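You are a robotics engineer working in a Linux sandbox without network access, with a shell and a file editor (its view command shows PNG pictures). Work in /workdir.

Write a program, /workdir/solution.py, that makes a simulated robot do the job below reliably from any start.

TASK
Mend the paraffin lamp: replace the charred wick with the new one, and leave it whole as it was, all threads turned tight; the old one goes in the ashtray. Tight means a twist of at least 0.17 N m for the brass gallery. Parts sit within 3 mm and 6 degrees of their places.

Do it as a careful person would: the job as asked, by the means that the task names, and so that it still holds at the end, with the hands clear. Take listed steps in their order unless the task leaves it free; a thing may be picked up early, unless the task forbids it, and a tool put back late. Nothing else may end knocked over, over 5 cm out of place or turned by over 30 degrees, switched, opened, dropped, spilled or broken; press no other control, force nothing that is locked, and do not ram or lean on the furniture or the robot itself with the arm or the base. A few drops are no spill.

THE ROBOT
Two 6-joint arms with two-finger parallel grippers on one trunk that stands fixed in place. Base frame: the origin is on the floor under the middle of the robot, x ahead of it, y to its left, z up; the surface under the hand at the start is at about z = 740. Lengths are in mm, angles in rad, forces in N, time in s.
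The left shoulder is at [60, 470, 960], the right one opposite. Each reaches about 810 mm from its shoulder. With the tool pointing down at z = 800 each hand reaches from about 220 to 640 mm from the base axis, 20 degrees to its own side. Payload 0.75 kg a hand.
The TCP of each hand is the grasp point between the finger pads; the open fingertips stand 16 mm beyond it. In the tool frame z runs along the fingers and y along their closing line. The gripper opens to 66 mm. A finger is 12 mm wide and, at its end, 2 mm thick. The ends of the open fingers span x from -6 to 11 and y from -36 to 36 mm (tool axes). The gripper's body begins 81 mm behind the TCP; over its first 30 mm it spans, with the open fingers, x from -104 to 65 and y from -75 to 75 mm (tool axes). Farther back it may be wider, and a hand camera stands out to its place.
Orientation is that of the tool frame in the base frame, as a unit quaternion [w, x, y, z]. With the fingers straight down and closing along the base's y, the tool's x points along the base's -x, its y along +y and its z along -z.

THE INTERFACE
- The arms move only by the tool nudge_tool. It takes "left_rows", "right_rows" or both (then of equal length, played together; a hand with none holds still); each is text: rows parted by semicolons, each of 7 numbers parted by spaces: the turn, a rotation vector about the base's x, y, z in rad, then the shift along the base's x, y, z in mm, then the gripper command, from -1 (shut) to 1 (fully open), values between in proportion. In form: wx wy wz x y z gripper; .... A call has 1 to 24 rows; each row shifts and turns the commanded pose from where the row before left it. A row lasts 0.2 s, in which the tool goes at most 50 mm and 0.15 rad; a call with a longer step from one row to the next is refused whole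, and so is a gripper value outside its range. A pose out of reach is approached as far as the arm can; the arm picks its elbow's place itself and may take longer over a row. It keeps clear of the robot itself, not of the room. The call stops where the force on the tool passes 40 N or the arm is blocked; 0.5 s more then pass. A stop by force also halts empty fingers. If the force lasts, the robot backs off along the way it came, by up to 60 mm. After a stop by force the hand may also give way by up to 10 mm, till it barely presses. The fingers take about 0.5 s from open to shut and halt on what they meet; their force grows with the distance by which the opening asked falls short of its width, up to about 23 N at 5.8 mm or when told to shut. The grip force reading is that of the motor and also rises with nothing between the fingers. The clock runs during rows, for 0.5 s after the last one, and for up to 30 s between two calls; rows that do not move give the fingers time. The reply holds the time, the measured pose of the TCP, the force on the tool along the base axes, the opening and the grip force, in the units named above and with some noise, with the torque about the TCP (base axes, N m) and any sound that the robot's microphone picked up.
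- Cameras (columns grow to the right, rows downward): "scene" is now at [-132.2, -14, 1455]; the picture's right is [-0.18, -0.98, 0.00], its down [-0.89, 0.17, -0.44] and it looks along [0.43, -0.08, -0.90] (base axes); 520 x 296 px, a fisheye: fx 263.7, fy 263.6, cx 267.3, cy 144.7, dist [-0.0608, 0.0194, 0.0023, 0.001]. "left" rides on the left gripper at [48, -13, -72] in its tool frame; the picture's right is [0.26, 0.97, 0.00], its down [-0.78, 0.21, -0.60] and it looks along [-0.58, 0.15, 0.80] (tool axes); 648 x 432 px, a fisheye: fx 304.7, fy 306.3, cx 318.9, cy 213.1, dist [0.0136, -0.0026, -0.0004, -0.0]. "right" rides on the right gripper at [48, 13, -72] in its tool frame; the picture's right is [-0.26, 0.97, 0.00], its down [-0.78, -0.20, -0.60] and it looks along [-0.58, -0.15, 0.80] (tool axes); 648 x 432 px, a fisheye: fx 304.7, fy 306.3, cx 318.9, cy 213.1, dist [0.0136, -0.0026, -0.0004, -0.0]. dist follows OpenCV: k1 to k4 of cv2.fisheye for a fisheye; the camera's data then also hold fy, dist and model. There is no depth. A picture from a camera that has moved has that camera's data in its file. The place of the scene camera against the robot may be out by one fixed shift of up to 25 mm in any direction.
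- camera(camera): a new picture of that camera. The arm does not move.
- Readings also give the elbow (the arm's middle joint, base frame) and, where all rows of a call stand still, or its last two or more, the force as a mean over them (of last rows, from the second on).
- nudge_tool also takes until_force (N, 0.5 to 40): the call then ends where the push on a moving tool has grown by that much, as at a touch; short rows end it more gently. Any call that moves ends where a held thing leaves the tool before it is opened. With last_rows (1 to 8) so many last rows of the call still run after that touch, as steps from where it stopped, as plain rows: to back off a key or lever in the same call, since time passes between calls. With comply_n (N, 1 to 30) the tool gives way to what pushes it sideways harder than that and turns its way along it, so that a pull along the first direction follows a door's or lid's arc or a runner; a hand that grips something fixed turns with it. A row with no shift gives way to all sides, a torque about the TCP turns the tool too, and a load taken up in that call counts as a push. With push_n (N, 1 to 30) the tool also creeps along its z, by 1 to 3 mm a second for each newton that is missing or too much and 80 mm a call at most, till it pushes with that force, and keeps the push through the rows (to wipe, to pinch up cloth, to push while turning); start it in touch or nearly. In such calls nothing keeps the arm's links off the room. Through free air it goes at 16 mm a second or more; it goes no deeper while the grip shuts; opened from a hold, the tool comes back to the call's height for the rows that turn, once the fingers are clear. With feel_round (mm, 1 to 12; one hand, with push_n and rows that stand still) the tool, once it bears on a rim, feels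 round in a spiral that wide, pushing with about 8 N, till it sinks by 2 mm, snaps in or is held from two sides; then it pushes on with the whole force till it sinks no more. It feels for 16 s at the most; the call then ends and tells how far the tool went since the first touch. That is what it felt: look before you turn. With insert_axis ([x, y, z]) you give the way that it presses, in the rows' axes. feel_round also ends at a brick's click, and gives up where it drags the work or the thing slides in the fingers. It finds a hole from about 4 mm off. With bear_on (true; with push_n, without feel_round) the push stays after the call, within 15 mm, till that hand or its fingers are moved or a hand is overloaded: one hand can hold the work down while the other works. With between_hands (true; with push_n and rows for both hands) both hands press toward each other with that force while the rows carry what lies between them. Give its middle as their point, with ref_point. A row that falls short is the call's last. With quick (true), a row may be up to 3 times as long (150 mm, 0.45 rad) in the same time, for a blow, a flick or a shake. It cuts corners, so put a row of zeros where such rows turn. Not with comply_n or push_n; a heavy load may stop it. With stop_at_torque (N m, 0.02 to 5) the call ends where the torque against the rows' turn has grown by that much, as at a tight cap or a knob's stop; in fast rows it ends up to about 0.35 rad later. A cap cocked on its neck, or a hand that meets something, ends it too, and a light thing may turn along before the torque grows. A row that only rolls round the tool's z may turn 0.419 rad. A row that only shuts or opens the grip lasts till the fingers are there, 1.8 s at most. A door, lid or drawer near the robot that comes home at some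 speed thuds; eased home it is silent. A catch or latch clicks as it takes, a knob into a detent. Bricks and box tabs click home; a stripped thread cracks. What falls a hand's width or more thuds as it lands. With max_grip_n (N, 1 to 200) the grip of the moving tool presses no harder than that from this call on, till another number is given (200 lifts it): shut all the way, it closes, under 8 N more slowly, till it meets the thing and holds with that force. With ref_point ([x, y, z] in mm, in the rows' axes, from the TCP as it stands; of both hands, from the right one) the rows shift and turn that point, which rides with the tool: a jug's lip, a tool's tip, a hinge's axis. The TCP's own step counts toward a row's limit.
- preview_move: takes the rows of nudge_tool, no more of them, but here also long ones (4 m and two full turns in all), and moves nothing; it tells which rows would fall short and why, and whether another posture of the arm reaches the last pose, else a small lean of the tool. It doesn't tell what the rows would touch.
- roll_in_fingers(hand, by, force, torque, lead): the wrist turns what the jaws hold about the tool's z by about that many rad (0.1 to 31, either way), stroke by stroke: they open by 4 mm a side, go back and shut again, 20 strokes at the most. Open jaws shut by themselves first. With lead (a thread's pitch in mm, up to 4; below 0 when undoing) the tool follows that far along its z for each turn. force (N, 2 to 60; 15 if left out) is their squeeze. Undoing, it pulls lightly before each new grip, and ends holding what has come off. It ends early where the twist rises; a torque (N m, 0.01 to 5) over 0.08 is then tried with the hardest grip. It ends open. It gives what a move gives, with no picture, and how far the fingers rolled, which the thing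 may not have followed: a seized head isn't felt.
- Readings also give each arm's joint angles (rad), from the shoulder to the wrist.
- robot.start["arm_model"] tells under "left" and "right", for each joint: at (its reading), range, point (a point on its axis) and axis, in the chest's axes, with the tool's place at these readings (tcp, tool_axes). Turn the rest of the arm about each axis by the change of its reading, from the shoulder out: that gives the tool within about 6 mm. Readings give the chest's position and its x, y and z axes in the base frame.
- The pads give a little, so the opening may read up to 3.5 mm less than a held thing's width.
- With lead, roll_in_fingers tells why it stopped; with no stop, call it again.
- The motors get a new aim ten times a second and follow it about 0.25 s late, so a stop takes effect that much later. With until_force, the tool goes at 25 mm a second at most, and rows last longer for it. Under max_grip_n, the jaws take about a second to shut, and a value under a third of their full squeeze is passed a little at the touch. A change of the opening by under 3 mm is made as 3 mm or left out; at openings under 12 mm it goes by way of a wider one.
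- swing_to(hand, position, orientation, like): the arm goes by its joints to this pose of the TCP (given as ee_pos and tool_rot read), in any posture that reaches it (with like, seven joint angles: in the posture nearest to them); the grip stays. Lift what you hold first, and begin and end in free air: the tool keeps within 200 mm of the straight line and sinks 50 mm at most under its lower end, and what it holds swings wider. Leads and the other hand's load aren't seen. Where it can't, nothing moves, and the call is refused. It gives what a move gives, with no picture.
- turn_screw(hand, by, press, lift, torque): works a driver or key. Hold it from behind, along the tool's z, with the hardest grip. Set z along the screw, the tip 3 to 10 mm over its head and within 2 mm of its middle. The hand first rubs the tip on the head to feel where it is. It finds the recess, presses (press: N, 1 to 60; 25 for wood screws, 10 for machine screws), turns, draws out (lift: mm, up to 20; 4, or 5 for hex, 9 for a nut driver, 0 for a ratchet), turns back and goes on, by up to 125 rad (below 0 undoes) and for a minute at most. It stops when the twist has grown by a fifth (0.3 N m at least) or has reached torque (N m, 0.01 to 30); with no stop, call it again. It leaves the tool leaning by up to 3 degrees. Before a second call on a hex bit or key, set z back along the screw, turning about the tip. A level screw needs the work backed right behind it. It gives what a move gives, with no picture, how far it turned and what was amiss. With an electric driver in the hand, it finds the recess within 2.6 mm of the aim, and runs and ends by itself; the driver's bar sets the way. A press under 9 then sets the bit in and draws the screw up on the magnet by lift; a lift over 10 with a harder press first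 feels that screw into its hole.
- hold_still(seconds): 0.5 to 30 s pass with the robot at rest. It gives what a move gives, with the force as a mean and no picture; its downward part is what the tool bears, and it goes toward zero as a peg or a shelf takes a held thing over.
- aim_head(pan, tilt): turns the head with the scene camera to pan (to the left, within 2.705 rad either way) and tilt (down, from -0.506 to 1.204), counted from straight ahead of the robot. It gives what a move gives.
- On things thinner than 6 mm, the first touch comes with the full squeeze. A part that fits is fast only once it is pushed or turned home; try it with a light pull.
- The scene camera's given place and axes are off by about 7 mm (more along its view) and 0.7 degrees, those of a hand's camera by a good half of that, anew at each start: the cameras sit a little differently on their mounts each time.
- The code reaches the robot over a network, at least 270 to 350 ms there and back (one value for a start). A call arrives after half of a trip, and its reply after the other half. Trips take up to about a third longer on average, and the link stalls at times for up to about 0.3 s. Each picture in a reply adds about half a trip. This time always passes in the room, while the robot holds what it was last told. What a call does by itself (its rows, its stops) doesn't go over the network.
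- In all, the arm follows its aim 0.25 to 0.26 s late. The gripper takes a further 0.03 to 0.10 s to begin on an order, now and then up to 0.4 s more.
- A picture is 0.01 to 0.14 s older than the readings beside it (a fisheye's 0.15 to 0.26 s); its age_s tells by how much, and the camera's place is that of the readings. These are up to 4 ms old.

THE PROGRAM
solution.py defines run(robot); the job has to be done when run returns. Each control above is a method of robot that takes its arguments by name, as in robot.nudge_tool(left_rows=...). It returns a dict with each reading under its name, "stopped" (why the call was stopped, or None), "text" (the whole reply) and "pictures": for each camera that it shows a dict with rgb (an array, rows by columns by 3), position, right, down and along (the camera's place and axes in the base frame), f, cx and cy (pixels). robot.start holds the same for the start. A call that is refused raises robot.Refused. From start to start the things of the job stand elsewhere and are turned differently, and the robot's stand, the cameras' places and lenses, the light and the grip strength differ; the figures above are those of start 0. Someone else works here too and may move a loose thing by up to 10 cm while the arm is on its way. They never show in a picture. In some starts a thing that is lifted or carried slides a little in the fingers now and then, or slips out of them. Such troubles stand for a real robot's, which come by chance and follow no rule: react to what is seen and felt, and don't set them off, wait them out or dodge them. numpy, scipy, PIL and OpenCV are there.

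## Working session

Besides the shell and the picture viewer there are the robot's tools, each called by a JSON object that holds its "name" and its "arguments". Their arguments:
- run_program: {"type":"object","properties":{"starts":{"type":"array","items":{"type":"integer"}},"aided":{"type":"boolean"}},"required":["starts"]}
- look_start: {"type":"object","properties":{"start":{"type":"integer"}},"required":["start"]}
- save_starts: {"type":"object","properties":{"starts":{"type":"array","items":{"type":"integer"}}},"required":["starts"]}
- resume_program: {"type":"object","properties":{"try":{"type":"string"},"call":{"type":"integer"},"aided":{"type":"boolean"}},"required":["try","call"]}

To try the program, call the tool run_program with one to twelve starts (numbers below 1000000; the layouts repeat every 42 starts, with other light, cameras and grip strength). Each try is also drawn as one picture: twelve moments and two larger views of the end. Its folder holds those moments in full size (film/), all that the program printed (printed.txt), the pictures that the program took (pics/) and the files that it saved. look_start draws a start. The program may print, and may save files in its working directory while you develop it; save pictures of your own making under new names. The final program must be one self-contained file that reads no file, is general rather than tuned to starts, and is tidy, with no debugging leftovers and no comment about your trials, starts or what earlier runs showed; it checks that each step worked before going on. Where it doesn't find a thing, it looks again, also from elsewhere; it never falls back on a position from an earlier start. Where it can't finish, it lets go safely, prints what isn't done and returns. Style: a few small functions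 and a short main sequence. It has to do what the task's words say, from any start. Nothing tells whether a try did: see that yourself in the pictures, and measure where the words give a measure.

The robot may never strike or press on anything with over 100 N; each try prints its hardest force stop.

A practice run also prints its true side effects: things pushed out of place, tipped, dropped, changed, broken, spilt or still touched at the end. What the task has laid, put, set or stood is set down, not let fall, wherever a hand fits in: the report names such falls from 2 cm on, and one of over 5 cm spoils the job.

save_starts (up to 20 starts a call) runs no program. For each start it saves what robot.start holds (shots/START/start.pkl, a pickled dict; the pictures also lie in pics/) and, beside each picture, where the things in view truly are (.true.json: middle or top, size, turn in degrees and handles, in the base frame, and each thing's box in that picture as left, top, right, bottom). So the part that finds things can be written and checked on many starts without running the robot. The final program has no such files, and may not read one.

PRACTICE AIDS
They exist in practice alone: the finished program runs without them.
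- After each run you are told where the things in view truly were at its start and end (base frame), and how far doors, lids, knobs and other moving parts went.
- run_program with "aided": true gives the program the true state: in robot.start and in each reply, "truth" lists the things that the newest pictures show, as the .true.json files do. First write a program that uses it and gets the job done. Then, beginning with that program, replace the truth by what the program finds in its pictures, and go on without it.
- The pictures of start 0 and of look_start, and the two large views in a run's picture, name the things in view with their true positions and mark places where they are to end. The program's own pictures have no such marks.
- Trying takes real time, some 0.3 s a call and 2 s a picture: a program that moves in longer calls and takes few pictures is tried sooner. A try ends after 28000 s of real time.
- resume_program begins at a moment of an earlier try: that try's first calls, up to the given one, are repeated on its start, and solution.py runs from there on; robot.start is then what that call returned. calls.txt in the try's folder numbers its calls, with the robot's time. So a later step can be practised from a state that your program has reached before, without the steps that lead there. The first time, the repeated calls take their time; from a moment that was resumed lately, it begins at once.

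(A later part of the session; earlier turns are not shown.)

{"name": "run_program", "arguments": {"starts": [7,16,26,29,13,37,38,30,4,18,28,41], "aided": true}}

```text
start 7: the program ran to its end; ended at 430 s after 262 calls; force stops 0; side effects: none; picture: runs/024_start7/film.png
truly, at the start (base frame, mm): wick middle [497.0, -39.0, 769.0], turned -172.0 degrees; glass chimney middle [470.0, 80.0, 903.0], turned -90.0 degrees; opal shade middle [470.0, 80.0, 915.0], turned -90.0 degrees; brass gallery middle [470.0, 80.0, 843.0], turned -90.0 degrees; dish top [342.0, -134.0, 753.0], turned -11.0 degrees; ashtray middle [342.0, -134.0, 758.0], turned -11.0 degrees; lamp font middle [470.0, 80.0, 795.0], turned -90.0 degrees; lamp board middle [450.0, 80.0, 756.0], turned -90.0 degrees
truly, at the end (base frame, mm): wick middle [329.0, 119.0, 769.0], turned -154.0 degrees; burner cone middle [524.0, 245.0, 762.0], turned -73.0 degrees; glass chimney middle [537.0, 415.0, 804.0], turned -52.0 degrees; opal shade middle [379.0, 404.0, 779.0], turned -59.0 degrees; brass gallery middle [374.0, 264.0, 767.0], turned 55.0 degrees; charred wick middle [336.0, -120.0, 773.0], turned -110.0 degrees; dish top [342.0, -135.0, 753.0], turned -11.0 degrees; lamp board middle [450.0, 80.0, 756.0], turned -90.0 degrees; lamp font middle [470.0, 80.0, 795.0], turned -90.0 degrees; ashtray middle [342.0, -135.0, 758.0], turned -11.0 degrees; lamp leaflet middle [745.0, 132.0, 873.0], turned -89.0 degrees; cruet board middle [525.0, 80.0, 464.0], turned -90.0 degrees
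.5  6.5] 0.0 [2.9, 7.0, 2.6]
      [247] lower [-0.8 -1.5  2.5] 0.0 [-7.8, -19.5, 1.9]
      [248] lower [-0.1  1.  -0.2] 0.0 [3.6, 6.8, 0.3]
   [249] lower -> -0.2 foot [323.1 121.3 783. ] z [  7.   15.2 -54.8] j6 -0.010 w 66.1 F [-2.9, -4.4, 0.5] T [-0.1, -0.02, -0.07]
      [250] truth wick [328.0, 118.0, 770.0] yaw -154.0 tilt 1 foot 749.0
   [250] shut_on foot [323.1 121.3 783. ] z [  7.   15.2 -54.8] j6 -0.010 w 23.2 F [-3.1, -6.3, 0.6] T [-0.03, -0.06, -0.03]
      [251] truth wick [328.0, 117.0, 783.0] yaw -154.0 tilt 1 foot 762.0
the right hand can't get at [462.  81. 854.]
   [251] travel foot [323.6 122.  772.4] z [  7.   15.  -54.9] j6 -0.010 w 23.2 F [5.8, 15.3, -3.5] T [0.03, -0.06, 0.01]
   [252] fit WICK at [322.9 120.4 769.7] d=[-0.7 -1.6 -2.7] tilt 0.4 sup 0.66/0.00 n 186 (0.2s)
   [252] sight_load foot [322.9 120.4 769.7] z [  7.   15.  -54.9] j6 -0.010 w 23.2 F [5.8, 15.3, -3.5] T [0.03, -0.06, 0.01]
      hold [11.8  0.  41.5] [-16.5  -0.7 -54.9]
      [253] truth wick [328.0, 117.0, 781.0] yaw -154.0 tilt 1 foot 760.0
      [253] lower [ 0.3  0.7 18.8] 0.0 [-1.5, -6.1, 0.5]
      [254] truth wick [328.0, 118.0, 778.0] yaw -154.0 tilt 1 foot 757.0
      [254] lower [ 0.5  1.3 15.3] 0.0 [2.1, 4.3, 1.6]
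      [255] truth wick [329.0, 118.0, 770.0] yaw -154.0 tilt 1 foot 749.0
      [255] lower [1.4 2.3 7.8] 0.0 [0.1, 1.5, 4.5]
      [256] lower [0.8 2.5 7.8] 4.7 [1.4, 2.2, 6.4]
      [257] truth wick [329.0, 119.0, 770.0] yaw -154.0 tilt 1 foot 749.0
      [257] lower [1.  3.  7.9] 9.5 [-6.2, -13.6, 9.2]
   [259] lower -> 7.9 foot [324.  121.8 756. ] z [  7.3  15.5 -54.7] j6 -0.009 w 23.2 F [-3.0, -4.5, 4.6] T [-0.25, 0.06, -0.02]
      [260] truth wick [329.0, 119.0, 769.0] yaw -154.0 tilt 0 foot 749.0
   [262] fit WICK at [323.4 121.3 756.2] d=[-0.6 -0.5  0.2] tilt 0.3 sup 0.60/0.00 n 175 (0.2s)
   [262] park foot [322.6 119.2 811.6] z [  6.9  14.5 -55. ] j6 -0.009 w 65.5 F [5.2, 12.9, -0.7] T [-0.09, 0.12, 0.04]
the right hand can't reach [322. 118. 936.]
Traceback (most recent call last):
  File "solution.py", line 1136, in run
    try: _run(r)
         ~~~~^^^
  File "solution.py", line 1035, in run
    job.transfer(part, job.put_on)
    ~~~~~~~~~~~~^^^^^^^^^^^^^^^^^^
  File "solution.py", line 1117, in g
    try: f(j,*a)
         ~^^^^^^
  File "solution.py", line 1024, in transfer
    raise Trouble(f"the {part.name} isn't where it belongs")
<run_path>.Trouble: the new wick isn't where it belongs
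CRASH
real time 528 cpu 40 sim 430

start 16: the program ran to its end; ended at 760 s after 475 calls; force stops 0; side effects: none; picture: runs/024_start16/film.png
truly, at the start (base frame, mm): wick middle [503.0, -51.0, 769.0], turned 97.0 degrees; glass chimney middle [470.0, 80.0, 903.0], turned -90.0 degrees; opal shade middle [470.0, 80.0, 915.0], turned -90.0 degrees; brass gallery middle [470.0, 80.0, 843.0], turned -90.0 degrees; dish top [350.0, -127.0, 753.0], turned 34.0 degrees; ashtray middle [350.0, -127.0, 758.0], turned 34.0 degrees; lamp font middle [470.0, 80.0, 795.0], turned -90.0 degrees; lamp board middle [450.0, 80.0, 756.0], turned -90.0 degrees
truly, at the end (base frame, mm): burner cone middle [471.0, 79.0, 854.0], turned -89.0 degrees; glass chimney middle [471.0, 79.0, 903.0], turned -90.0 degrees; opal shade middle [472.0, 79.0, 915.0], turned -89.0 degrees; brass gallery middle [470.0, 79.0, 843.0], turned 58.0 degrees; charred wick middle [345.0, -114.0, 773.0], turned -110.0 degrees; dish top [350.0, -127.0, 753.0], turned 34.0 degrees; ashtray middle [350.0, -127.0, 758.0], turned 34.0 degrees
[-0.2  0.2 51.6] 0.0 [15.1, -14.9, 2.6]
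      [455] truth opal shade [471.0, 79.0, 962.0] yaw -89.0 tilt 0 foot 931.0
      [455] lower [-0.3  0.4 46.4] 0.0 [14.0, -15.1, 3.0]
      [456] truth opal shade [470.0, 80.0, 956.0] yaw -89.0 tilt 0 foot 925.0
      [456] lower [-0.3  0.3 39.5] 0.0 [14.9, -14.3, 2.2]
      [457] truth opal shade [470.0, 79.0, 951.0] yaw -89.0 tilt 0 foot 921.0
      [457] lower [-0.3  0.3 35.5] 0.0 [13.0, -12.9, 2.7]
      [458] truth opal shade [470.0, 80.0, 946.0] yaw -89.0 tilt 0 foot 915.0
      [458] lower [-0.4  0.4 29.5] 0.0 [13.3, -13.1, 1.9]
      [459] truth opal shade [471.0, 80.0, 937.0] yaw -89.0 tilt 0 foot 907.0
      [459] lower [-0.3  1.2 21.1] 0.0 [11.3, -9.9, 1.9]
      [460] truth opal shade [471.0, 80.0, 932.0] yaw -89.0 tilt 1 foot 902.0
      [460] lower [-0.2  1.1 16.1] 0.0 [9.8, -9.5, 1.4]
      [461] truth opal shade [471.0, 80.0, 930.0] yaw -89.0 tilt 1 foot 899.0
      [461] lower [ 0.7  0.2 13.8] 0.0 [7.2, -6.7, 2.1]
      [462] truth opal shade [471.0, 80.0, 925.0] yaw -89.0 tilt 1 foot 894.0
      [462] lower [0.5 0.4 8.7] 0.0 [5.6, -5.0, 2.9]
      [463] truth opal shade [471.0, 80.0, 920.0] yaw -89.0 tilt 1 foot 889.0
      [463] lower [0.7 0.2 4.1] 0.0 [5.6, -4.7, 2.4]
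      [464] truth opal shade [471.0, 80.0, 918.0] yaw -89.0 tilt 1 foot 887.0
      [464] lower [0.5 0.4 2.1] 0.0 [4.7, -4.8, 2.3]
      [465] truth opal shade [472.0, 79.0, 918.0] yaw -89.0 tilt 1 foot 886.0
      [465] lower [ 1.2 -0.3  2.3] 2.0 [1.4, -1.8, 2.9]
      [466] truth opal shade [471.0, 80.0, 916.0] yaw -89.0 tilt 1 foot 885.0
      [466] lower [0.6 0.2 0.1] 0.0 [4.9, -4.3, 2.7]
      [467] truth opal shade [472.0, 79.0, 915.0] yaw -89.0 tilt 1 foot 884.0
      [467] lower [ 1.1 -0.2 -0.3] 1.4 [3.7, -4.3, 3.3]
      [468] lower [ 1.6 -0.7 -0.4] 3.1 [6.6, -7.0, 7.1]
      [469] truth opal shade [472.0, 79.0, 915.0] yaw -89.0 tilt 0 foot 884.0
      [469] truth brass gallery [470.0, 79.0, 843.0] yaw 58.0 tilt 0 foot 825.0
      [469] lower [ 2.1 -1.2 -0.9] 4.4 [8.1, -6.4, 8.3]
      [471] truth lamp font [470.0, 79.0, 795.0] yaw -90.0 tilt 0 foot 749.0
   [471] lower -> -0.9 foot [468.7  78.1 884.7] z [ 11.9 -10.9 -55. ] j6 0.005 w 46.1 F [5.8, -5.8, 3.7] T [0.14, 0.04, 0.0]
   [474] fit SHADE at [468.3  78.5 884.3] d=[ 1.  -0.8 -1.9] tilt 0.1 sup 0.70/0.00 n 508 (0.4s)
   [474] put_on foot [467.4  79.5 965.8] z [ 11.5 -10.6 -55.1] j6 0.005 w 66.0 F [-5.3, 5.1, -4.4] T [-0.11, -0.07, -0.04]
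real time 896 cpu 52 sim 760

start 26: the program ran to its end; ended at 737 s after 442 calls; force stops 0; side effects: none; picture: runs/024_start26/film.png
truly, at the start (base frame, mm): wick middle [324.0, -4.0, 769.0], turned -122.0 degrees; glass chimney middle [420.0, 30.0, 903.0], turned -90.0 degrees; opal shade middle [420.0, 30.0, 915.0], turned -90.0 degrees; dish top [440.0, -161.0, 753.0], turned -107.0 degrees; lamp font middle [420.0, 30.0, 795.0], turned -90.0 degrees; lamp board middle [400.0, 30.0, 756.0], turned -90.0 degrees; ashtray middle [440.0, -161.0, 758.0], turned -107.0 degrees
truly, at the end (base frame, mm): glass chimney middle [420.0, 30.0, 903.0], turned -91.0 degrees; opal shade middle [420.0, 30.0, 915.0], turned -91.0 degrees; brass gallery middle [420.0, 30.0, 843.0], turned 49.0 degrees; charred wick middle [425.0, -177.0, 773.0], turned -129.0 degrees; dish top [440.0, -161.0, 753.0], turned -107.0 degrees; ashtray middle [440.0, -161.0, 758.0], turned -107.0 degrees
shade [420.0, 29.0, 947.0] yaw -91.0 tilt 1 foot 916.0
      [424] lower [ 0.1  0.  30.9] 0.0 [11.4, -12.4, 1.9]
      [425] truth opal shade [420.0, 30.0, 941.0] yaw -91.0 tilt 1 foot 910.0
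      [425] lower [ 0.3  0.4 25.2] 0.0 [9.9, -13.7, 1.0]
      [426] truth glass chimney [419.0, 31.0, 903.0] yaw -91.0 tilt 0 foot 848.0
      [426] truth opal shade [418.0, 32.0, 929.0] yaw -91.0 tilt 1 foot 898.0
      [426] lower [-1.9  3.1 12.9] 0.0 [-0.1, 0.5, -3.7]
      [427] truth glass chimney [419.0, 31.0, 903.0] yaw -90.0 tilt 0 foot 848.0
      [427] truth opal shade [420.0, 31.0, 930.0] yaw -91.0 tilt 1 foot 899.0
      [427] lower [-0.2  1.5 13.4] 2.3 [2.5, -3.3, -1.6]
      [428] truth opal shade [420.0, 30.0, 930.0] yaw -91.0 tilt 1 foot 899.0
      [428] lower [ 0.2  0.9 13.6] 4.2 [0.2, 0.1, -1.6]
      [429] truth glass chimney [420.0, 30.0, 903.0] yaw -90.0 tilt 0 foot 848.0
      [429] truth opal shade [421.0, 29.0, 927.0] yaw -91.0 tilt 1 foot 896.0
      [429] lower [ 1.2 -0.3 10.3] 0.0 [6.8, -8.4, 1.7]
      [430] truth opal shade [421.0, 29.0, 922.0] yaw -91.0 tilt 1 foot 891.0
      [430] lower [ 1.5 -0.8  6.4] 0.0 [6.0, -6.8, 1.8]
      [431] truth opal shade [420.0, 31.0, 917.0] yaw -91.0 tilt 1 foot 886.0
      [431] lower [0.4 0.7 1. ] 0.0 [7.6, -7.4, 0.7]
      [432] lower [0.7 0.9 1. ] 1.8 [2.9, -4.9, 0.2]
      [433] truth opal shade [421.0, 30.0, 917.0] yaw -91.0 tilt 1 foot 886.0
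      [433] lower [ 0.8  0.8 -0.1] 0.0 [5.9, -6.2, 1.9]
      [434] truth opal shade [421.0, 30.0, 915.0] yaw -91.0 tilt 1 foot 884.0
      [434] lower [ 1.   0.5 -0.9] 0.0 [4.1, -3.1, 1.2]
      [435] lower [ 1.3  0.2 -1.4] 1.3 [4.4, -4.5, 2.1]
      [436] truth opal shade [421.0, 29.0, 915.0] yaw -91.0 tilt 1 foot 884.0
      [436] lower [ 2.1 -0.8 -1.1] 3.3 [7.8, -9.7, 6.7]
      [438] truth glass chimney [420.0, 30.0, 903.0] yaw -90.0 tilt 1 foot 847.0
      [438] truth opal shade [421.0, 30.0, 915.0] yaw -91.0 tilt 1 foot 884.0
   [438] lower -> -1.1 foot [420.   29.3 884.6] z [ 10.3 -11.7 -55.2] j6 -0.024 w 46.1 F [-1.5, 1.7, -2.4] T [-0.08, -0.07, 0.04]
      [439] truth glass chimney [420.0, 30.0, 903.0] yaw -91.0 tilt 0 foot 848.0
      [439] truth opal shade [420.0, 30.0, 915.0] yaw -91.0 tilt 0 foot 885.0
   [441] fit SHADE at [418.9  30.  884.5] d=[-0.1  0.3 -1.4] tilt 0.1 sup 0.66/0.00 n 491 (0.4s)
   [441] put_on foot [420.2  28.3 970.5] z [ 10.5 -11.9 -55.1] j6 -0.024 w 65.9 F [8.8, -12.8, 2.0] T [0.07, 0.13, 0.04]
real time 864 cpu 48 sim 737

start 29: the program ran to its end; ended at 421 s after 249 calls; force stops 0; side effects: none; picture: runs/024_start29/film.png
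truly, at the start (base frame, mm): wick middle [494.0, -51.0, 769.0], turned -80.0 degrees; glass chimney middle [470.0, 80.0, 903.0], turned -90.0 degrees; opal shade middle [470.0, 80.0, 915.0], turned -90.0 degrees; brass gallery middle [470.0, 80.0, 843.0], turned -90.0 degrees; dish top [346.0, -146.0, 753.0], turned -24.0 degrees; lamp font middle [470.0, 80.0, 795.0], turned -90.0 degrees; lamp board middle [450.0, 80.0, 756.0], turned -90.0 degrees; ashtray middle [346.0, -146.0, 758.0], turned -24.0 degrees
truly, at the end (base frame, mm): wick middle [328.0, 116.0, 769.0], turned -61.0 degrees; burner cone middle [526.0, 242.0, 762.0], turned -72.0 degrees; glass chimney middle [542.0, 413.0, 804.0], turned -53.0 degrees; opal shade middle [382.0, 403.0, 779.0], turned -58.0 degrees; brass gallery middle [375.0, 264.0, 767.0], turned 43.0 degrees; charred wick middle [337.0, -129.0, 773.0], turned -111.0 degrees; dish top [346.0, -146.0, 753.0], turned -24.0 degrees; lamp board middle [450.0, 80.0, 756.0], turned -90.0 degrees; lamp font middle [470.0, 80.0, 795.0], turned -90.0 degrees; ashtray middle [346.0, -146.0, 758.0], turned -24.0 degrees; lamp leaflet middle [733.0, 117.0, 873.0], turned -93.0 degrees; cruet board middle [525.0, 80.0, 464.0], turned -90.0 degrees
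[  6.5  13.3 -55.4] j6 0.007 w 66.0 F [-4.9, -11.7, 0.2] T [0.1, 0.01, -0.07]
      [236] truth wick [328.0, 115.0, 771.0] yaw -60.0 tilt 0 foot 750.0
   [236] shut_on foot [328.9 116.9 778.5] z [  6.3  13.4 -55.4] j6 0.007 w 23.5 F [-8.1, -16.1, 0.5] T [0.12, 0.04, -0.02]
      [237] truth wick [328.0, 114.0, 787.0] yaw -61.0 tilt 1 foot 767.0
the right hand can't get at [471.  81. 853.]
   [237] travel foot [330.6 115.1 771.3] z [  6.3  12.8 -55.5] j6 0.007 w 23.5 F [-2.7, -6.1, -2.9] T [0.13, 0.01, 0.0]
      [238] truth wick [328.0, 113.0, 787.0] yaw -61.0 tilt 1 foot 767.0
   [238] fit WICK at [331.5 116.6 772.3] d=[0.9 1.5 1. ] tilt 0.4 sup 0.71/0.00 n 193 (0.2s)
   [238] sight_load foot [331.5 116.6 772.3] z [  6.3  12.8 -55.5] j6 0.007 w 23.5 F [-2.7, -6.1, -2.9] T [0.13, 0.01, 0.0]
      hold [ 7.5 -0.2 38.9] [-14.6  -0.2 -55.4]
      [239] truth wick [328.0, 115.0, 784.0] yaw -61.0 tilt 0 foot 763.0
      [239] lower [-0.4  0.7 20.9] 0.0 [1.8, 4.0, 1.4]
      [240] truth wick [329.0, 117.0, 781.0] yaw -61.0 tilt 0 foot 761.0
      [240] lower [ 0.2  2.9 18.6] 0.0 [1.2, 3.9, 2.5]
      [241] truth wick [328.0, 116.0, 774.0] yaw -61.0 tilt 0 foot 753.0
      [241] lower [-0.2  2.  10.6] 0.0 [0.9, 1.1, 2.9]
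      [242] truth wick [328.0, 115.0, 770.0] yaw -61.0 tilt 0 foot 749.0
      [242] lower [-0.5  1.5  7.3] 0.0 [-3.5, -6.7, 6.7]
      [243] truth wick [328.0, 116.0, 770.0] yaw -61.0 tilt 1 foot 749.0
      [243] lower [-0.   1.5  6.8] 3.8 [-6.4, -14.4, 7.4]
      [244] lower [-0.1  1.8  6.5] 7.6 [-1.1, 0.2, 10.9]
   [246] lower -> 6.5 foot [331.4 120.7 754.7] z [  6.9  14.  -55.1] j6 0.007 w 23.5 F [-6.4, -12.2, 6.5] T [0.01, 0.05, -0.01]
      [247] truth wick [328.0, 116.0, 769.0] yaw -61.0 tilt 0 foot 749.0
   [249] fit WICK at [330.8 119.9 755.5] d=[-0.6 -0.7  0.8] tilt 0.4 sup 0.76/0.00 n 194 (0.2s)
   [249] park foot [329.5 114.7 798.6] z [  6.4  12.6 -55.5] j6 0.007 w 66.0 F [7.0, 14.8, -4.2] T [0.06, 0.04, -0.04]
the right hand can't reach [329. 114. 930.]
Traceback (most recent call last):
  File "solution.py", line 1136, in run
    try: _run(r)
         ~~~~^^^
  File "solution.py", line 1035, in run
    job.transfer(part, job.put_on)
    ~~~~~~~~~~~~^^^^^^^^^^^^^^^^^^
  File "solution.py", line 1117, in g
    try: f(j,*a)
         ~^^^^^^
  File "solution.py", line 1024, in transfer
    raise Trouble(f"the {part.name} isn't where it belongs")
<run_path>.Trouble: the new wick isn't where it belongs
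CRASH
real time 504 cpu 41 sim 420

start 13: the program ran to its end; ended at 653 s after 420 calls; force stops 0; side effects: none; picture: runs/024_start13/film.png
truly, at the start (base frame, mm): wick middle [458.0, -29.0, 769.0], turned -129.0 degrees; glass chimney middle [470.0, 80.0, 903.0], turned -90.0 degrees; opal shade middle [470.0, 80.0, 915.0], turned -90.0 degrees; brass gallery middle [470.0, 80.0, 843.0], turned -90.0 degrees; dish top [424.0, -162.0, 753.0], turned -65.0 degrees; ashtray middle [424.0, -162.0, 758.0], turned -65.0 degrees; lamp font middle [470.0, 80.0, 795.0], turned -90.0 degrees; lamp board middle [450.0, 80.0, 756.0], turned -90.0 degrees
truly, at the end (base frame, mm): burner cone middle [469.0, 84.0, 854.0], turned -85.0 degrees; glass chimney middle [470.0, 84.0, 903.0], turned -89.0 degrees; opal shade middle [469.0, 84.0, 915.0], turned -93.0 degrees; brass gallery middle [469.0, 84.0, 843.0], turned 56.0 degrees; charred wick middle [415.0, -148.0, 773.0], turned -102.0 degrees; dish top [424.0, -162.0, 753.0], turned -64.0 degrees; ashtray middle [424.0, -162.0, 758.0], turned -64.0 degrees
.0, 960.0] yaw -92.0 tilt 0 foot 930.0
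      [399] lower [-0.8  0.5 44.3] 0.0 [14.4, -13.4, 3.2]
      [400] truth opal shade [469.0, 84.0, 955.0] yaw -92.0 tilt 0 foot 925.0
      [400] lower [-0.5  0.3 40. ] 0.0 [13.5, -13.6, 2.0]
      [401] truth opal shade [469.0, 84.0, 950.0] yaw -92.0 tilt 0 foot 919.0
      [401] lower [-0.6  0.4 34.3] 0.0 [12.9, -11.8, 1.4]
      [402] truth glass chimney [470.0, 84.0, 903.0] yaw -89.0 tilt 0 foot 848.0
      [402] truth opal shade [469.0, 85.0, 942.0] yaw -92.0 tilt 0 foot 912.0
      [402] lower [-1.2  1.  26.9] 0.0 [10.4, -10.3, 1.0]
      [403] lower [-0.8  1.3 26.9] 1.8 [1.9, -1.4, -1.1]
      [404] truth opal shade [471.0, 83.0, 942.0] yaw -92.0 tilt 1 foot 911.0
      [404] lower [ 0.8 -0.9 26.9] 3.6 [7.8, -7.3, 2.1]
      [405] truth opal shade [469.0, 85.0, 934.0] yaw -92.0 tilt 1 foot 903.0
      [405] lower [-0.4  0.2 18.3] 0.0 [8.4, -9.3, 1.9]
      [406] truth opal shade [470.0, 84.0, 930.0] yaw -92.0 tilt 1 foot 899.0
      [406] lower [-0.1 -0.  14.3] 0.0 [7.4, -6.9, 1.6]
      [407] truth opal shade [471.0, 83.0, 927.0] yaw -92.0 tilt 1 foot 895.0
      [407] lower [ 1.2 -1.2 11.8] 0.0 [4.8, -5.5, 2.1]
      [408] truth opal shade [469.0, 84.0, 925.0] yaw -92.0 tilt 1 foot 894.0
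      [408] lower [-1.  -0.5  9.3] 0.0 [1.6, -2.2, 1.3]
      [409] truth opal shade [469.0, 84.0, 921.0] yaw -93.0 tilt 1 foot 890.0
      [409] lower [-0.8 -0.5  5.9] 0.0 [2.7, -2.4, 2.2]
      [410] lower [ 0.  -1.3  5.6] 3.2 [2.0, -1.8, 3.3]
      [411] truth opal shade [469.0, 84.0, 916.0] yaw -93.0 tilt 1 foot 884.0
      [411] lower [-1.1 -0.2  0.1] 0.0 [2.9, -2.9, 2.2]
      [412] truth opal shade [469.0, 84.0, 915.0] yaw -93.0 tilt 1 foot 883.0
      [412] lower [-0.6 -0.7 -0.1] 1.7 [2.4, -3.2, 5.7]
      [413] truth glass chimney [470.0, 83.0, 903.0] yaw -89.0 tilt 0 foot 848.0
      [413] lower [ 0.3  0.  -0.6] 3.0 [5.3, -5.9, 6.7]
      [414] truth opal shade [469.0, 84.0, 915.0] yaw -93.0 tilt 0 foot 885.0
      [414] lower [ 0.8 -0.4 -1.6] 0.0 [6.8, -7.7, 8.6]
   [416] lower -> -1.6 foot [469.4  81.8 883.4] z [ 11.5 -11.8 -54.9] j6 -0.073 w 46.0 F [-6.5, 4.6, -1.4] T [-0.14, -0.09, 0.04]
      [417] truth glass chimney [470.0, 84.0, 903.0] yaw -89.0 tilt 0 foot 848.0
   [419] fit SHADE at [469.4  82.8 884.4] d=[-0.2 -0.1 -0.6] tilt 0.1 sup 0.69/0.56 n 514 (0.4s)
   [419] put_on foot [470.5  82.5 966.1] z [ 11.8 -11.6 -54.9] j6 -0.073 w 66.0 F [8.3, -8.0, 1.0] T [-0.01, -0.1, 0.09]
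real time 787 cpu 39 sim 653

start 37: the program ran to its end; ended at 553 s after 353 calls; force stops 0; side effects: pl gallery is still touched; picture: runs/024_start37/film.png
truly, at the start (base frame, mm): wick middle [531.0, 21.0, 769.0], turned -8.0 degrees; glass chimney middle [520.0, 130.0, 903.0], turned -90.0 degrees; opal shade middle [520.0, 130.0, 915.0], turned -90.0 degrees; brass gallery middle [520.0, 130.0, 843.0], turned -90.0 degrees; dish top [465.0, -115.0, 753.0], turned 100.0 degrees; ashtray middle [465.0, -115.0, 758.0], turned 100.0 degrees; lamp font middle [520.0, 130.0, 795.0], turned -90.0 degrees; lamp board middle [500.0, 130.0, 756.0], turned -90.0 degrees
truly, at the end (base frame, mm): burner cone middle [520.0, 130.0, 854.0], turned -88.0 degrees; opal shade middle [430.0, 457.0, 779.0], turned -56.0 degrees; brass gallery middle [385.0, 91.0, 791.0], turned 29.0 degrees; charred wick middle [458.0, -106.0, 773.0], turned -107.0 degrees; dish top [465.0, -115.0, 753.0], turned 100.0 degrees; lamp board middle [500.0, 130.0, 756.0], turned -90.0 degrees; lamp font middle [520.0, 130.0, 795.0], turned -90.0 degrees; ashtray middle [465.0, -115.0, 758.0], turned 100.0 degrees; lamp leaflet middle [787.0, 78.0, 873.0], turned -92.0 degrees; cruet board middle [575.0, 130.0, 464.0], turned -90.0 degrees
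1.7 802.2] z [ -0.5   0.  -57.3] j6 -0.047 w 66.0 F [5.7, -7.7, -1.2] T [-0.03, -0.14, -0.02]
the left hand can't reach [387.   9. 995.]
   [332] MISHAP t=523
   [335] travel foot [346.   65.6 921.8] z [  0.    0.2 -57.3] j6 -0.045 w 66.0 F [5.5, -6.9, -1.7] T [0.05, 0.12, -0.05]
   [336] fit GALLERY at [385.6  10.5 748.3] d=[ 0.4 -1.1 -0.7] tilt 0.8 sup 0.59/0.31 n 275 (1.0s)
      [337] truth brass gallery [384.0, 91.0, 767.0] yaw 29.0 tilt 0 foot 749.0
   [337] travel foot [381.4  16.5 805.3] z [  0.2  -0.1 -57.3] j6 -0.045 w 66.0 F [-5.0, 6.4, -0.4] T [-0.01, 0.08, -0.01]
   [338] fit GALLERY at [378.   12.9 746.3] d=[-7.6  2.4 -2. ] tilt 0.2 sup 0.04/0.03 n 561 (0.4s)
   [338] fit GALLERY at [389.2  92.8 751.8] d=[ 3.6 82.2  3.5] tilt 0.2 sup 0.72/0.51 n 369 (0.7s)
   [339] travel foot [386.1  94.1 810. ] z [ -0.   -0.2 -57.3] j6 -0.047 w 66.0 F [-7.5, 7.9, 0.4] T [-0.1, -0.04, 0.03]
   [340] fit GALLERY at [389.   93.2 750.7] d=[-0.2  0.4 -1.1] tilt 0.1 sup 0.68/0.48 n 554 (0.3s)
      [341] lower [ 1.2 -3.5 39.8] 0.0 [1.2, -2.0, 3.3]
      [342] lower [ 1.1 -1.3 38.3] 0.0 [0.2, 0.9, 3.4]
      [343] lower [ 0.6 -0.8 36.9] 0.0 [1.8, -2.2, 3.0]
      [344] lower [ 0.5 -0.6 32.5] 0.0 [0.0, -0.9, 2.5]
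      [345] lower [ 0.1 -0.5 26.6] 0.0 [0.7, -0.8, 3.2]
      [346] lower [-0.3 -0.  20. ] 0.0 [0.4, -2.0, 2.6]
      [347] lower [ 0.2 -0.6 14.3] 0.0 [1.1, -2.2, 3.5]
      [348] lower [-0.5  0.2  8.4] 0.0 [0.6, -1.1, 4.1]
      [349] lower [-0.7  0.4  2.9] 0.0 [0.4, -0.6, 3.2]
      [350] lower [-1.   0.7 -0.1] 0.0 [-0.6, 0.7, 2.8]
   [351] lower -> -0.1 foot [385.7  96.8 770.7] z [  0.    0.4 -57.3] j6 -0.045 w 66.0 F [-3.2, 3.8, 1.9] T [0.05, 0.07, -0.03]
      [352] truth brass gallery [385.0, 91.0, 767.0] yaw 29.0 tilt 0 foot 749.0
   [352] shut_on foot [386.3  97.3 770.7] z [ -0.    0.4 -57.3] j6 -0.045 w 50.8 F [-5.0, 4.2, 1.0] T [0.13, 0.04, 0.05]
      [353] truth brass gallery [385.0, 91.0, 791.0] yaw 29.0 tilt 0 foot 773.0
the left hand can't get at [525. 130. 883.]
Traceback (most recent call last):
  File "solution.py", line 1136, in run
    try: _run(r)
         ~~~~^^^
  File "solution.py", line 1035, in run
    job.transfer(part, job.put_on)
    ~~~~~~~~~~~~^^^^^^^^^^^^^^^^^^
  File "solution.py", line 1117, in g
    try: f(j,*a)
         ~^^^^^^
  File "solution.py", line 1024, in transfer
    raise Trouble(f"the {part.name} isn't where it belongs")
<run_path>.Trouble: the gallery isn't where it belongs
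CRASH
real time 633 cpu 40 sim 553

start 38: the program ran to its end; ended at 441 s after 268 calls; force stops 0; side effects: none; picture: runs/024_start38/film.png
truly, at the start (base frame, mm): wick middle [390.0, 75.0, 769.0], turned 55.0 degrees; glass chimney middle [370.0, 180.0, 903.0], turned -90.0 degrees; opal shade middle [370.0, 180.0, 915.0], turned -90.0 degrees; brass gallery middle [370.0, 180.0, 843.0], turned -90.0 degrees; dish top [325.0, -49.0, 753.0], turned -12.0 degrees; ashtray middle [325.0, -49.0, 758.0], turned -12.0 degrees; lamp font middle [370.0, 180.0, 795.0], turned -90.0 degrees; lamp board middle [350.0, 180.0, 756.0], turned -90.0 degrees
truly, at the end (base frame, mm): wick middle [471.0, 22.0, 769.0], turned 45.0 degrees; burner cone middle [424.0, 345.0, 762.0], turned -65.0 degrees; glass chimney middle [441.0, 515.0, 804.0], turned -40.0 degrees; opal shade middle [279.0, 506.0, 779.0], turned -37.0 degrees; brass gallery middle [274.0, 363.0, 767.0], turned 62.0 degrees; charred wick middle [317.0, -34.0, 773.0], turned -111.0 degrees; dish top [325.0, -50.0, 753.0], turned -13.0 degrees; ashtray middle [325.0, -50.0, 758.0], turned -13.0 degrees; lamp font middle [370.0, 180.0, 795.0], turned -90.0 degrees; lamp board middle [350.0, 180.0, 756.0], turned -90.0 degrees; lamp leaflet middle [668.0, 197.0, 873.0], turned -93.0 degrees
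, 2.0, 0.2] T [-0.09, 0.08, 0.06]
      [255] truth wick [470.0, 21.0, 771.0] yaw 45.0 tilt 1 foot 750.0
   [255] shut_on foot [465.3  22.3 774.8] z [  9.7  11.8 -55.2] j6 -0.010 w 23.5 F [1.3, 0.9, 0.5] T [0.0, 0.02, 0.05]
      [256] truth wick [470.0, 20.0, 792.0] yaw 46.0 tilt 1 foot 771.0
the right hand can't get at [364. 181. 853.]
   [256] travel foot [464.8  21.9 771.5] z [  9.3  11.4 -55.4] j6 -0.010 w 23.5 F [2.2, 1.9, -3.0] T [0.04, -0.1, 0.04]
      [257] truth wick [469.0, 19.0, 791.0] yaw 46.0 tilt 1 foot 771.0
   [257] fit WICK at [465.3  22.3 776.3] d=[0.6 0.4 4.8] tilt 0.6 sup 0.72/0.00 n 196 (0.2s)
   [257] sight_load foot [465.3  22.3 776.3] z [  9.3  11.4 -55.4] j6 -0.010 w 23.5 F [2.2, 1.9, -3.0] T [0.04, -0.1, 0.04]
      hold [ 7.5 -0.1 35. ] [-14.3  -0.  -55.5]
      [258] truth wick [469.0, 20.0, 788.0] yaw 45.0 tilt 1 foot 767.0
      [258] lower [ 0.9  2.6 23.8] 0.0 [8.2, 8.5, 0.8]
      [259] truth wick [469.0, 19.0, 782.0] yaw 45.0 tilt 1 foot 761.0
      [259] lower [-0.   1.5 17.9] 0.0 [2.3, 3.0, 1.8]
      [260] truth wick [467.0, 18.0, 774.0] yaw 45.0 tilt 1 foot 754.0
      [260] lower [-1.1  0.2 10.1] 0.0 [-8.8, -12.0, 2.1]
      [261] truth wick [467.0, 17.0, 770.0] yaw 45.0 tilt 1 foot 749.0
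      [261] lower [-2.3 -1.1  4.9] 0.0 [-13.1, -15.3, 4.5]
      [262] truth wick [469.0, 19.0, 770.0] yaw 45.0 tilt 1 foot 749.0
      [262] lower [0.4 2.  6. ] 4.1 [-9.0, -11.5, 6.8]
      [263] truth wick [470.0, 21.0, 770.0] yaw 45.0 tilt 1 foot 749.0
      [263] lower [1.9 3.7 5.4] 7.0 [-0.6, -1.5, 9.1]
   [265] lower -> 5.4 foot [466.   23.  753.5] z [  9.8  11.9 -55.2] j6 -0.010 w 23.5 F [-7.4, -7.9, 4.3] T [-0.04, 0.05, 0.0]
      [266] truth wick [471.0, 22.0, 769.0] yaw 45.0 tilt 0 foot 749.0
   [268] fit WICK at [467.   24.5 754.2] d=[1.  1.5 0.7] tilt 0.6 sup 0.76/0.00 n 180 (0.1s)
   [268] park foot [465.   21.  802.5] z [  9.2  11.  -55.5] j6 -0.010 w 66.0 F [4.1, 2.9, -3.2] T [0.06, -0.07, 0.04]
the right hand can't reach [464.  20. 932.]
Traceback (most recent call last):
  File "solution.py", line 1136, in run
    try: _run(r)
         ~~~~^^^
  File "solution.py", line 1035, in run
    job.transfer(part, job.put_on)
    ~~~~~~~~~~~~^^^^^^^^^^^^^^^^^^
  File "solution.py", line 1117, in g
    try: f(j,*a)
         ~^^^^^^
  File "solution.py", line 1024, in transfer
    raise Trouble(f"the {part.name} isn't where it belongs")
<run_path>.Trouble: the new wick isn't where it belongs
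CRASH
real time 541 cpu 40 sim 440

start 30: the program ran to its end; ended at 617 s after 398 calls; force stops 0; side effects: none; picture: runs/024_start30/film.png
truly, at the start (base frame, mm): wick middle [467.0, 78.0, 769.0], turned 95.0 degrees; glass chimney middle [470.0, 180.0, 903.0], turned -90.0 degrees; opal shade middle [470.0, 180.0, 915.0], turned -90.0 degrees; dish top [380.0, -80.0, 753.0], turned -90.0 degrees; ashtray middle [380.0, -80.0, 758.0], turned -90.0 degrees; lamp font middle [470.0, 180.0, 795.0], turned -90.0 degrees; lamp board middle [450.0, 180.0, 756.0], turned -90.0 degrees
truly, at the end (base frame, mm): burner cone middle [471.0, 179.0, 854.0], turned -95.0 degrees; glass chimney middle [471.0, 178.0, 903.0], turned -90.0 degrees; opal shade middle [471.0, 177.0, 915.0], turned -89.0 degrees; brass gallery middle [471.0, 179.0, 843.0], turned 45.0 degrees; charred wick middle [373.0, -66.0, 773.0], turned -114.0 degrees; dish top [380.0, -80.0, 753.0], turned -90.0 degrees; lamp font middle [471.0, 179.0, 795.0], turned -90.0 degrees; lamp board middle [450.0, 180.0, 756.0], turned -90.0 degrees
8.0 tilt 1 foot 945.0
      [378] lower [-0.3  1.2 60.4] 0.0 [2.1, -1.5, 2.5]
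      [379] truth opal shade [471.0, 178.0, 970.0] yaw -88.0 tilt 1 foot 939.0
      [379] lower [ 0.9  0.3 54.9] 0.0 [3.0, -0.8, 2.2]
      [380] truth opal shade [471.0, 178.0, 965.0] yaw -88.0 tilt 1 foot 934.0
      [380] lower [ 0.7  0.4 48.4] 0.0 [0.4, -1.1, 3.2]
      [381] truth opal shade [470.0, 178.0, 959.0] yaw -88.0 tilt 1 foot 927.0
      [381] lower [ 0.1  0.8 42.7] 0.0 [1.0, -1.3, 2.3]
      [382] truth opal shade [470.0, 178.0, 953.0] yaw -88.0 tilt 1 foot 922.0
      [382] lower [ 0.   0.8 36.8] 0.0 [1.5, -0.8, 2.5]
      [383] truth opal shade [471.0, 178.0, 946.0] yaw -88.0 tilt 1 foot 915.0
      [383] lower [ 0.6  0.3 30.3] 0.0 [0.5, -1.9, 2.2]
      [384] truth opal shade [470.0, 178.0, 940.0] yaw -88.0 tilt 1 foot 909.0
      [384] lower [-0.4  0.9 23.7] 0.0 [-0.8, -0.4, 1.3]
      [385] truth opal shade [470.0, 178.0, 935.0] yaw -88.0 tilt 1 foot 903.0
      [385] lower [-0.1  0.6 18.4] 0.0 [1.2, -0.1, 3.6]
      [386] truth opal shade [470.0, 178.0, 929.0] yaw -88.0 tilt 1 foot 898.0
      [386] lower [-0.5  0.9 13.9] 0.0 [0.6, 0.1, 2.8]
      [387] truth opal shade [471.0, 177.0, 924.0] yaw -88.0 tilt 1 foot 892.0
      [387] lower [0.3 0.2 6.8] 0.0 [0.9, -1.2, 2.3]
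      [388] truth opal shade [471.0, 178.0, 919.0] yaw -88.0 tilt 1 foot 888.0
      [388] lower [0.5 0.  3.4] 0.0 [0.3, -1.0, 3.5]
      [389] truth opal shade [470.0, 178.0, 917.0] yaw -88.0 tilt 1 foot 886.0
      [389] lower [-0.   0.4  0.8] 0.0 [1.7, -0.5, 2.9]
      [390] truth opal shade [470.0, 178.0, 915.0] yaw -88.0 tilt 1 foot 884.0
      [390] lower [ 0.1  0.3 -0.9] 0.0 [0.8, -1.2, 3.3]
      [391] truth glass chimney [471.0, 178.0, 903.0] yaw -90.0 tilt 0 foot 848.0
      [391] truth opal shade [471.0, 177.0, 915.0] yaw -88.0 tilt 1 foot 884.0
      [391] lower [ 0.4 -0.2 -1.3] 1.4 [3.9, -2.2, 7.0]
      [392] lower [ 1.2 -0.8 -1.1] 3.4 [1.8, -1.5, 7.9]
      [394] truth opal shade [471.0, 177.0, 915.0] yaw -89.0 tilt 1 foot 884.0
   [394] lower -> -1.1 foot [478.  177.2 885.1] z [ 14.   -8.6 -54.9] j6 0.049 w 45.5 F [-0.6, 1.5, -0.9] T [-0.19, 0.01, -0.01]
      [395] truth opal shade [471.0, 177.0, 915.0] yaw -89.0 tilt 0 foot 885.0
   [397] fit SHADE at [477.7 176.8 884.4] d=[ 0.9 -1.2 -1.9] tilt 0.0 sup 0.70/0.56 n 537 (0.4s)
   [397] put_on foot [477.  178.2 967. ] z [ 13.7  -8.2 -55. ] j6 0.051 w 65.5 F [-2.0, 1.8, -1.5] T [-0.01, -0.1, -0.02]
real time 748 cpu 38 sim 617

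start 4: the program ran to its end; ended at 366 s after 194 calls; force stops 0; side effects: none; picture: runs/024_start4/film.png
truly, at the start (base frame, mm): glass chimney middle [470.0, 80.0, 903.0], turned -90.0 degrees; opal shade middle [470.0, 80.0, 915.0], turned -90.0 degrees; brass gallery middle [470.0, 80.0, 843.0], turned -90.0 degrees; dish top [386.0, -157.0, 753.0], turned -5.0 degrees; ashtray middle [386.0, -157.0, 758.0], turned -5.0 degrees; lamp font middle [470.0, 80.0, 795.0], turned -90.0 degrees; lamp board middle [450.0, 80.0, 756.0], turned -90.0 degrees
truly, at the end (base frame, mm): burner cone middle [525.0, 243.0, 762.0], turned -75.0 degrees; glass chimney middle [542.0, 413.0, 804.0], turned -53.0 degrees; opal shade middle [380.0, 402.0, 779.0], turned -59.0 degrees; brass gallery middle [373.0, 264.0, 767.0], turned 55.0 degrees; charred wick middle [379.0, -144.0, 773.0], turned -109.0 degrees; dish top [386.0, -158.0, 753.0], turned -5.0 degrees; ashtray middle [386.0, -158.0, 758.0], turned -5.0 degrees; lamp font middle [468.0, 80.0, 795.0], turned -92.0 degrees
1 foot 753.0
      [170] lower [-0.9  0.6 -1.1] 0.0 [-1.0, 4.4, 4.1]
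      [171] lower [-1.6 -1.  -1.6] 1.3 [-2.1, 5.1, 5.5]
      [172] truth charred wick [378.0, -143.0, 774.0] yaw -109.0 tilt 1 foot 753.0
      [172] lower [-1.1 -1.4 -1.2] 3.5 [0.0, 0.7, 4.5]
      [173] truth charred wick [379.0, -143.0, 774.0] yaw -109.0 tilt 1 foot 753.0
      [173] lower [-1.3 -1.7 -1.8] 0.0 [-7.3, 14.3, 7.8]
      [174] truth charred wick [379.0, -144.0, 774.0] yaw -109.0 tilt 1 foot 753.0
      [174] lower [-0.8 -2.  -1.8] 1.8 [-5.7, 11.3, 8.3]
   [176] lower -> -1.8 foot [ 377.5 -145.9  752.2] z [ 16.  -30.1 -46. ] j6 -0.038 w 23.2 F [-3.9, 9.7, 3.1] T [0.21, -0.01, -0.1]
      [177] truth charred wick [379.0, -144.0, 773.0] yaw -109.0 tilt 0 foot 753.0
      [177] truth ashtray [386.0, -158.0, 758.0] yaw -5.0 tilt 0 foot 749.0
   [179] fit WICK at [ 375.5 -144.5  752.3] d=[-2.   1.4  0.2] tilt 0.4 sup 0.71/0.00 n 184 (0.2s)
   [179] throw_away foot [ 373.5 -142.2  809. ] z [ 15.5 -29.4 -46.7] j6 -0.045 w 66.0 F [7.3, -14.2, -3.1] T [0.09, 0.03, -0.05]
== [179] t=319 step 8 transfer new wick
the left hand can't get at [561. 102. 749.]
   [189] fit Fingers at [ 2.5 -1.8 -0.2] d=[ 2.5 -1.8 -0.2] tilt 0.2 sup 0.95/0.00 n 424 (1.3s)
   [189] fit FONT at [463.8  76.6 742.8] d=[ 1.3 -4.1 -7.4] tilt 1.4 sup 0.77/0.00 n 280 (1.8s)
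   [189] fit FONT at [464.8  81.5 748.4] d=[ 2.3  0.8 -1.8] tilt 1.5 sup 0.71/0.00 n 312 (1.9s)
   [189] fit FONT at [468.2  87.3 754.1] d=[5.7 6.6 3.8] tilt 1.5 sup 0.80/0.00 n 282 (1.8s)
   [189] fit FONT at [469.3  79.3 748.4] d=[ 6.8 -1.4 -1.8] tilt 1.8 sup 0.73/0.00 n 341 (2.0s)
cal right off [ 0.6 -0.   0.1 -1.6  0.2 -1.4] mount [-2.7  1.5 -0.2 -0.3  0.2  0.1] lamp [465.5  78.9 747.2] n 4 cost 5.6
the right hand can't get at [561. 102. 749.]
the left hand can't get at [561. 102. 749.]
the right hand can't get at [561. 102. 749.]
the left hand can't get at [561. 102. 749.]
the right hand can't get at [561. 102. 749.]
the left hand can't get at [561. 102. 749.]
Traceback (most recent call last):
  File "solution.py", line 1136, in run
    try: _run(r)
         ~~~~^^^
  File "solution.py", line 1035, in run
    job.transfer(part, job.put_on)
    ~~~~~~~~~~~~^^^^^^^^^^^^^^^^^^
  File "solution.py", line 1117, in g
    try: f(j,*a)
         ~^^^^^^
  File "solution.py", line 1024, in transfer
    raise Trouble(f"the {part.name} isn't where it belongs")
<run_path>.Trouble: the new wick isn't where it belongs
CRASH
real time 475 cpu 37 sim 366

start 18: the program ran to its end; ended at 613 s after 397 calls; force stops 0; side effects: none; picture: runs/024_start18/film.png
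truly, at the start (base frame, mm): wick middle [277.0, 90.0, 769.0], turned 62.0 degrees; glass chimney middle [420.0, 230.0, 903.0], turned -90.0 degrees; opal shade middle [420.0, 230.0, 915.0], turned -90.0 degrees; dish top [330.0, -30.0, 753.0], turned -90.0 degrees; lamp font middle [420.0, 230.0, 795.0], turned -90.0 degrees; lamp board middle [400.0, 230.0, 756.0], turned -90.0 degrees
truly, at the end (base frame, mm): glass chimney middle [421.0, 229.0, 903.0], turned -90.0 degrees; opal shade middle [421.0, 228.0, 915.0], turned -92.0 degrees; charred wick middle [320.0, -17.0, 773.0], turned -117.0 degrees; dish top [330.0, -31.0, 753.0], turned -90.0 degrees; lamp font middle [420.0, 230.0, 795.0], turned -90.0 degrees; lamp board middle [400.0, 230.0, 756.0], turned -90.0 degrees
, 228.0, 978.0] yaw -92.0 tilt 0 foot 948.0
      [376] lower [-0.9 -0.4 61.6] 0.0 [3.0, -0.2, 4.1]
      [377] truth opal shade [421.0, 227.0, 972.0] yaw -92.0 tilt 0 foot 941.0
      [377] lower [-0.5 -1.7 55.4] 0.0 [1.3, -1.5, 3.7]
      [378] truth opal shade [420.0, 228.0, 968.0] yaw -92.0 tilt 0 foot 937.0
      [378] lower [-0.5 -1.1 51.4] 0.0 [2.8, -2.2, 3.0]
      [379] truth opal shade [421.0, 230.0, 964.0] yaw -93.0 tilt 1 foot 933.0
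      [379] lower [ 0.4  1.  48.3] 0.0 [2.2, -0.2, 4.2]
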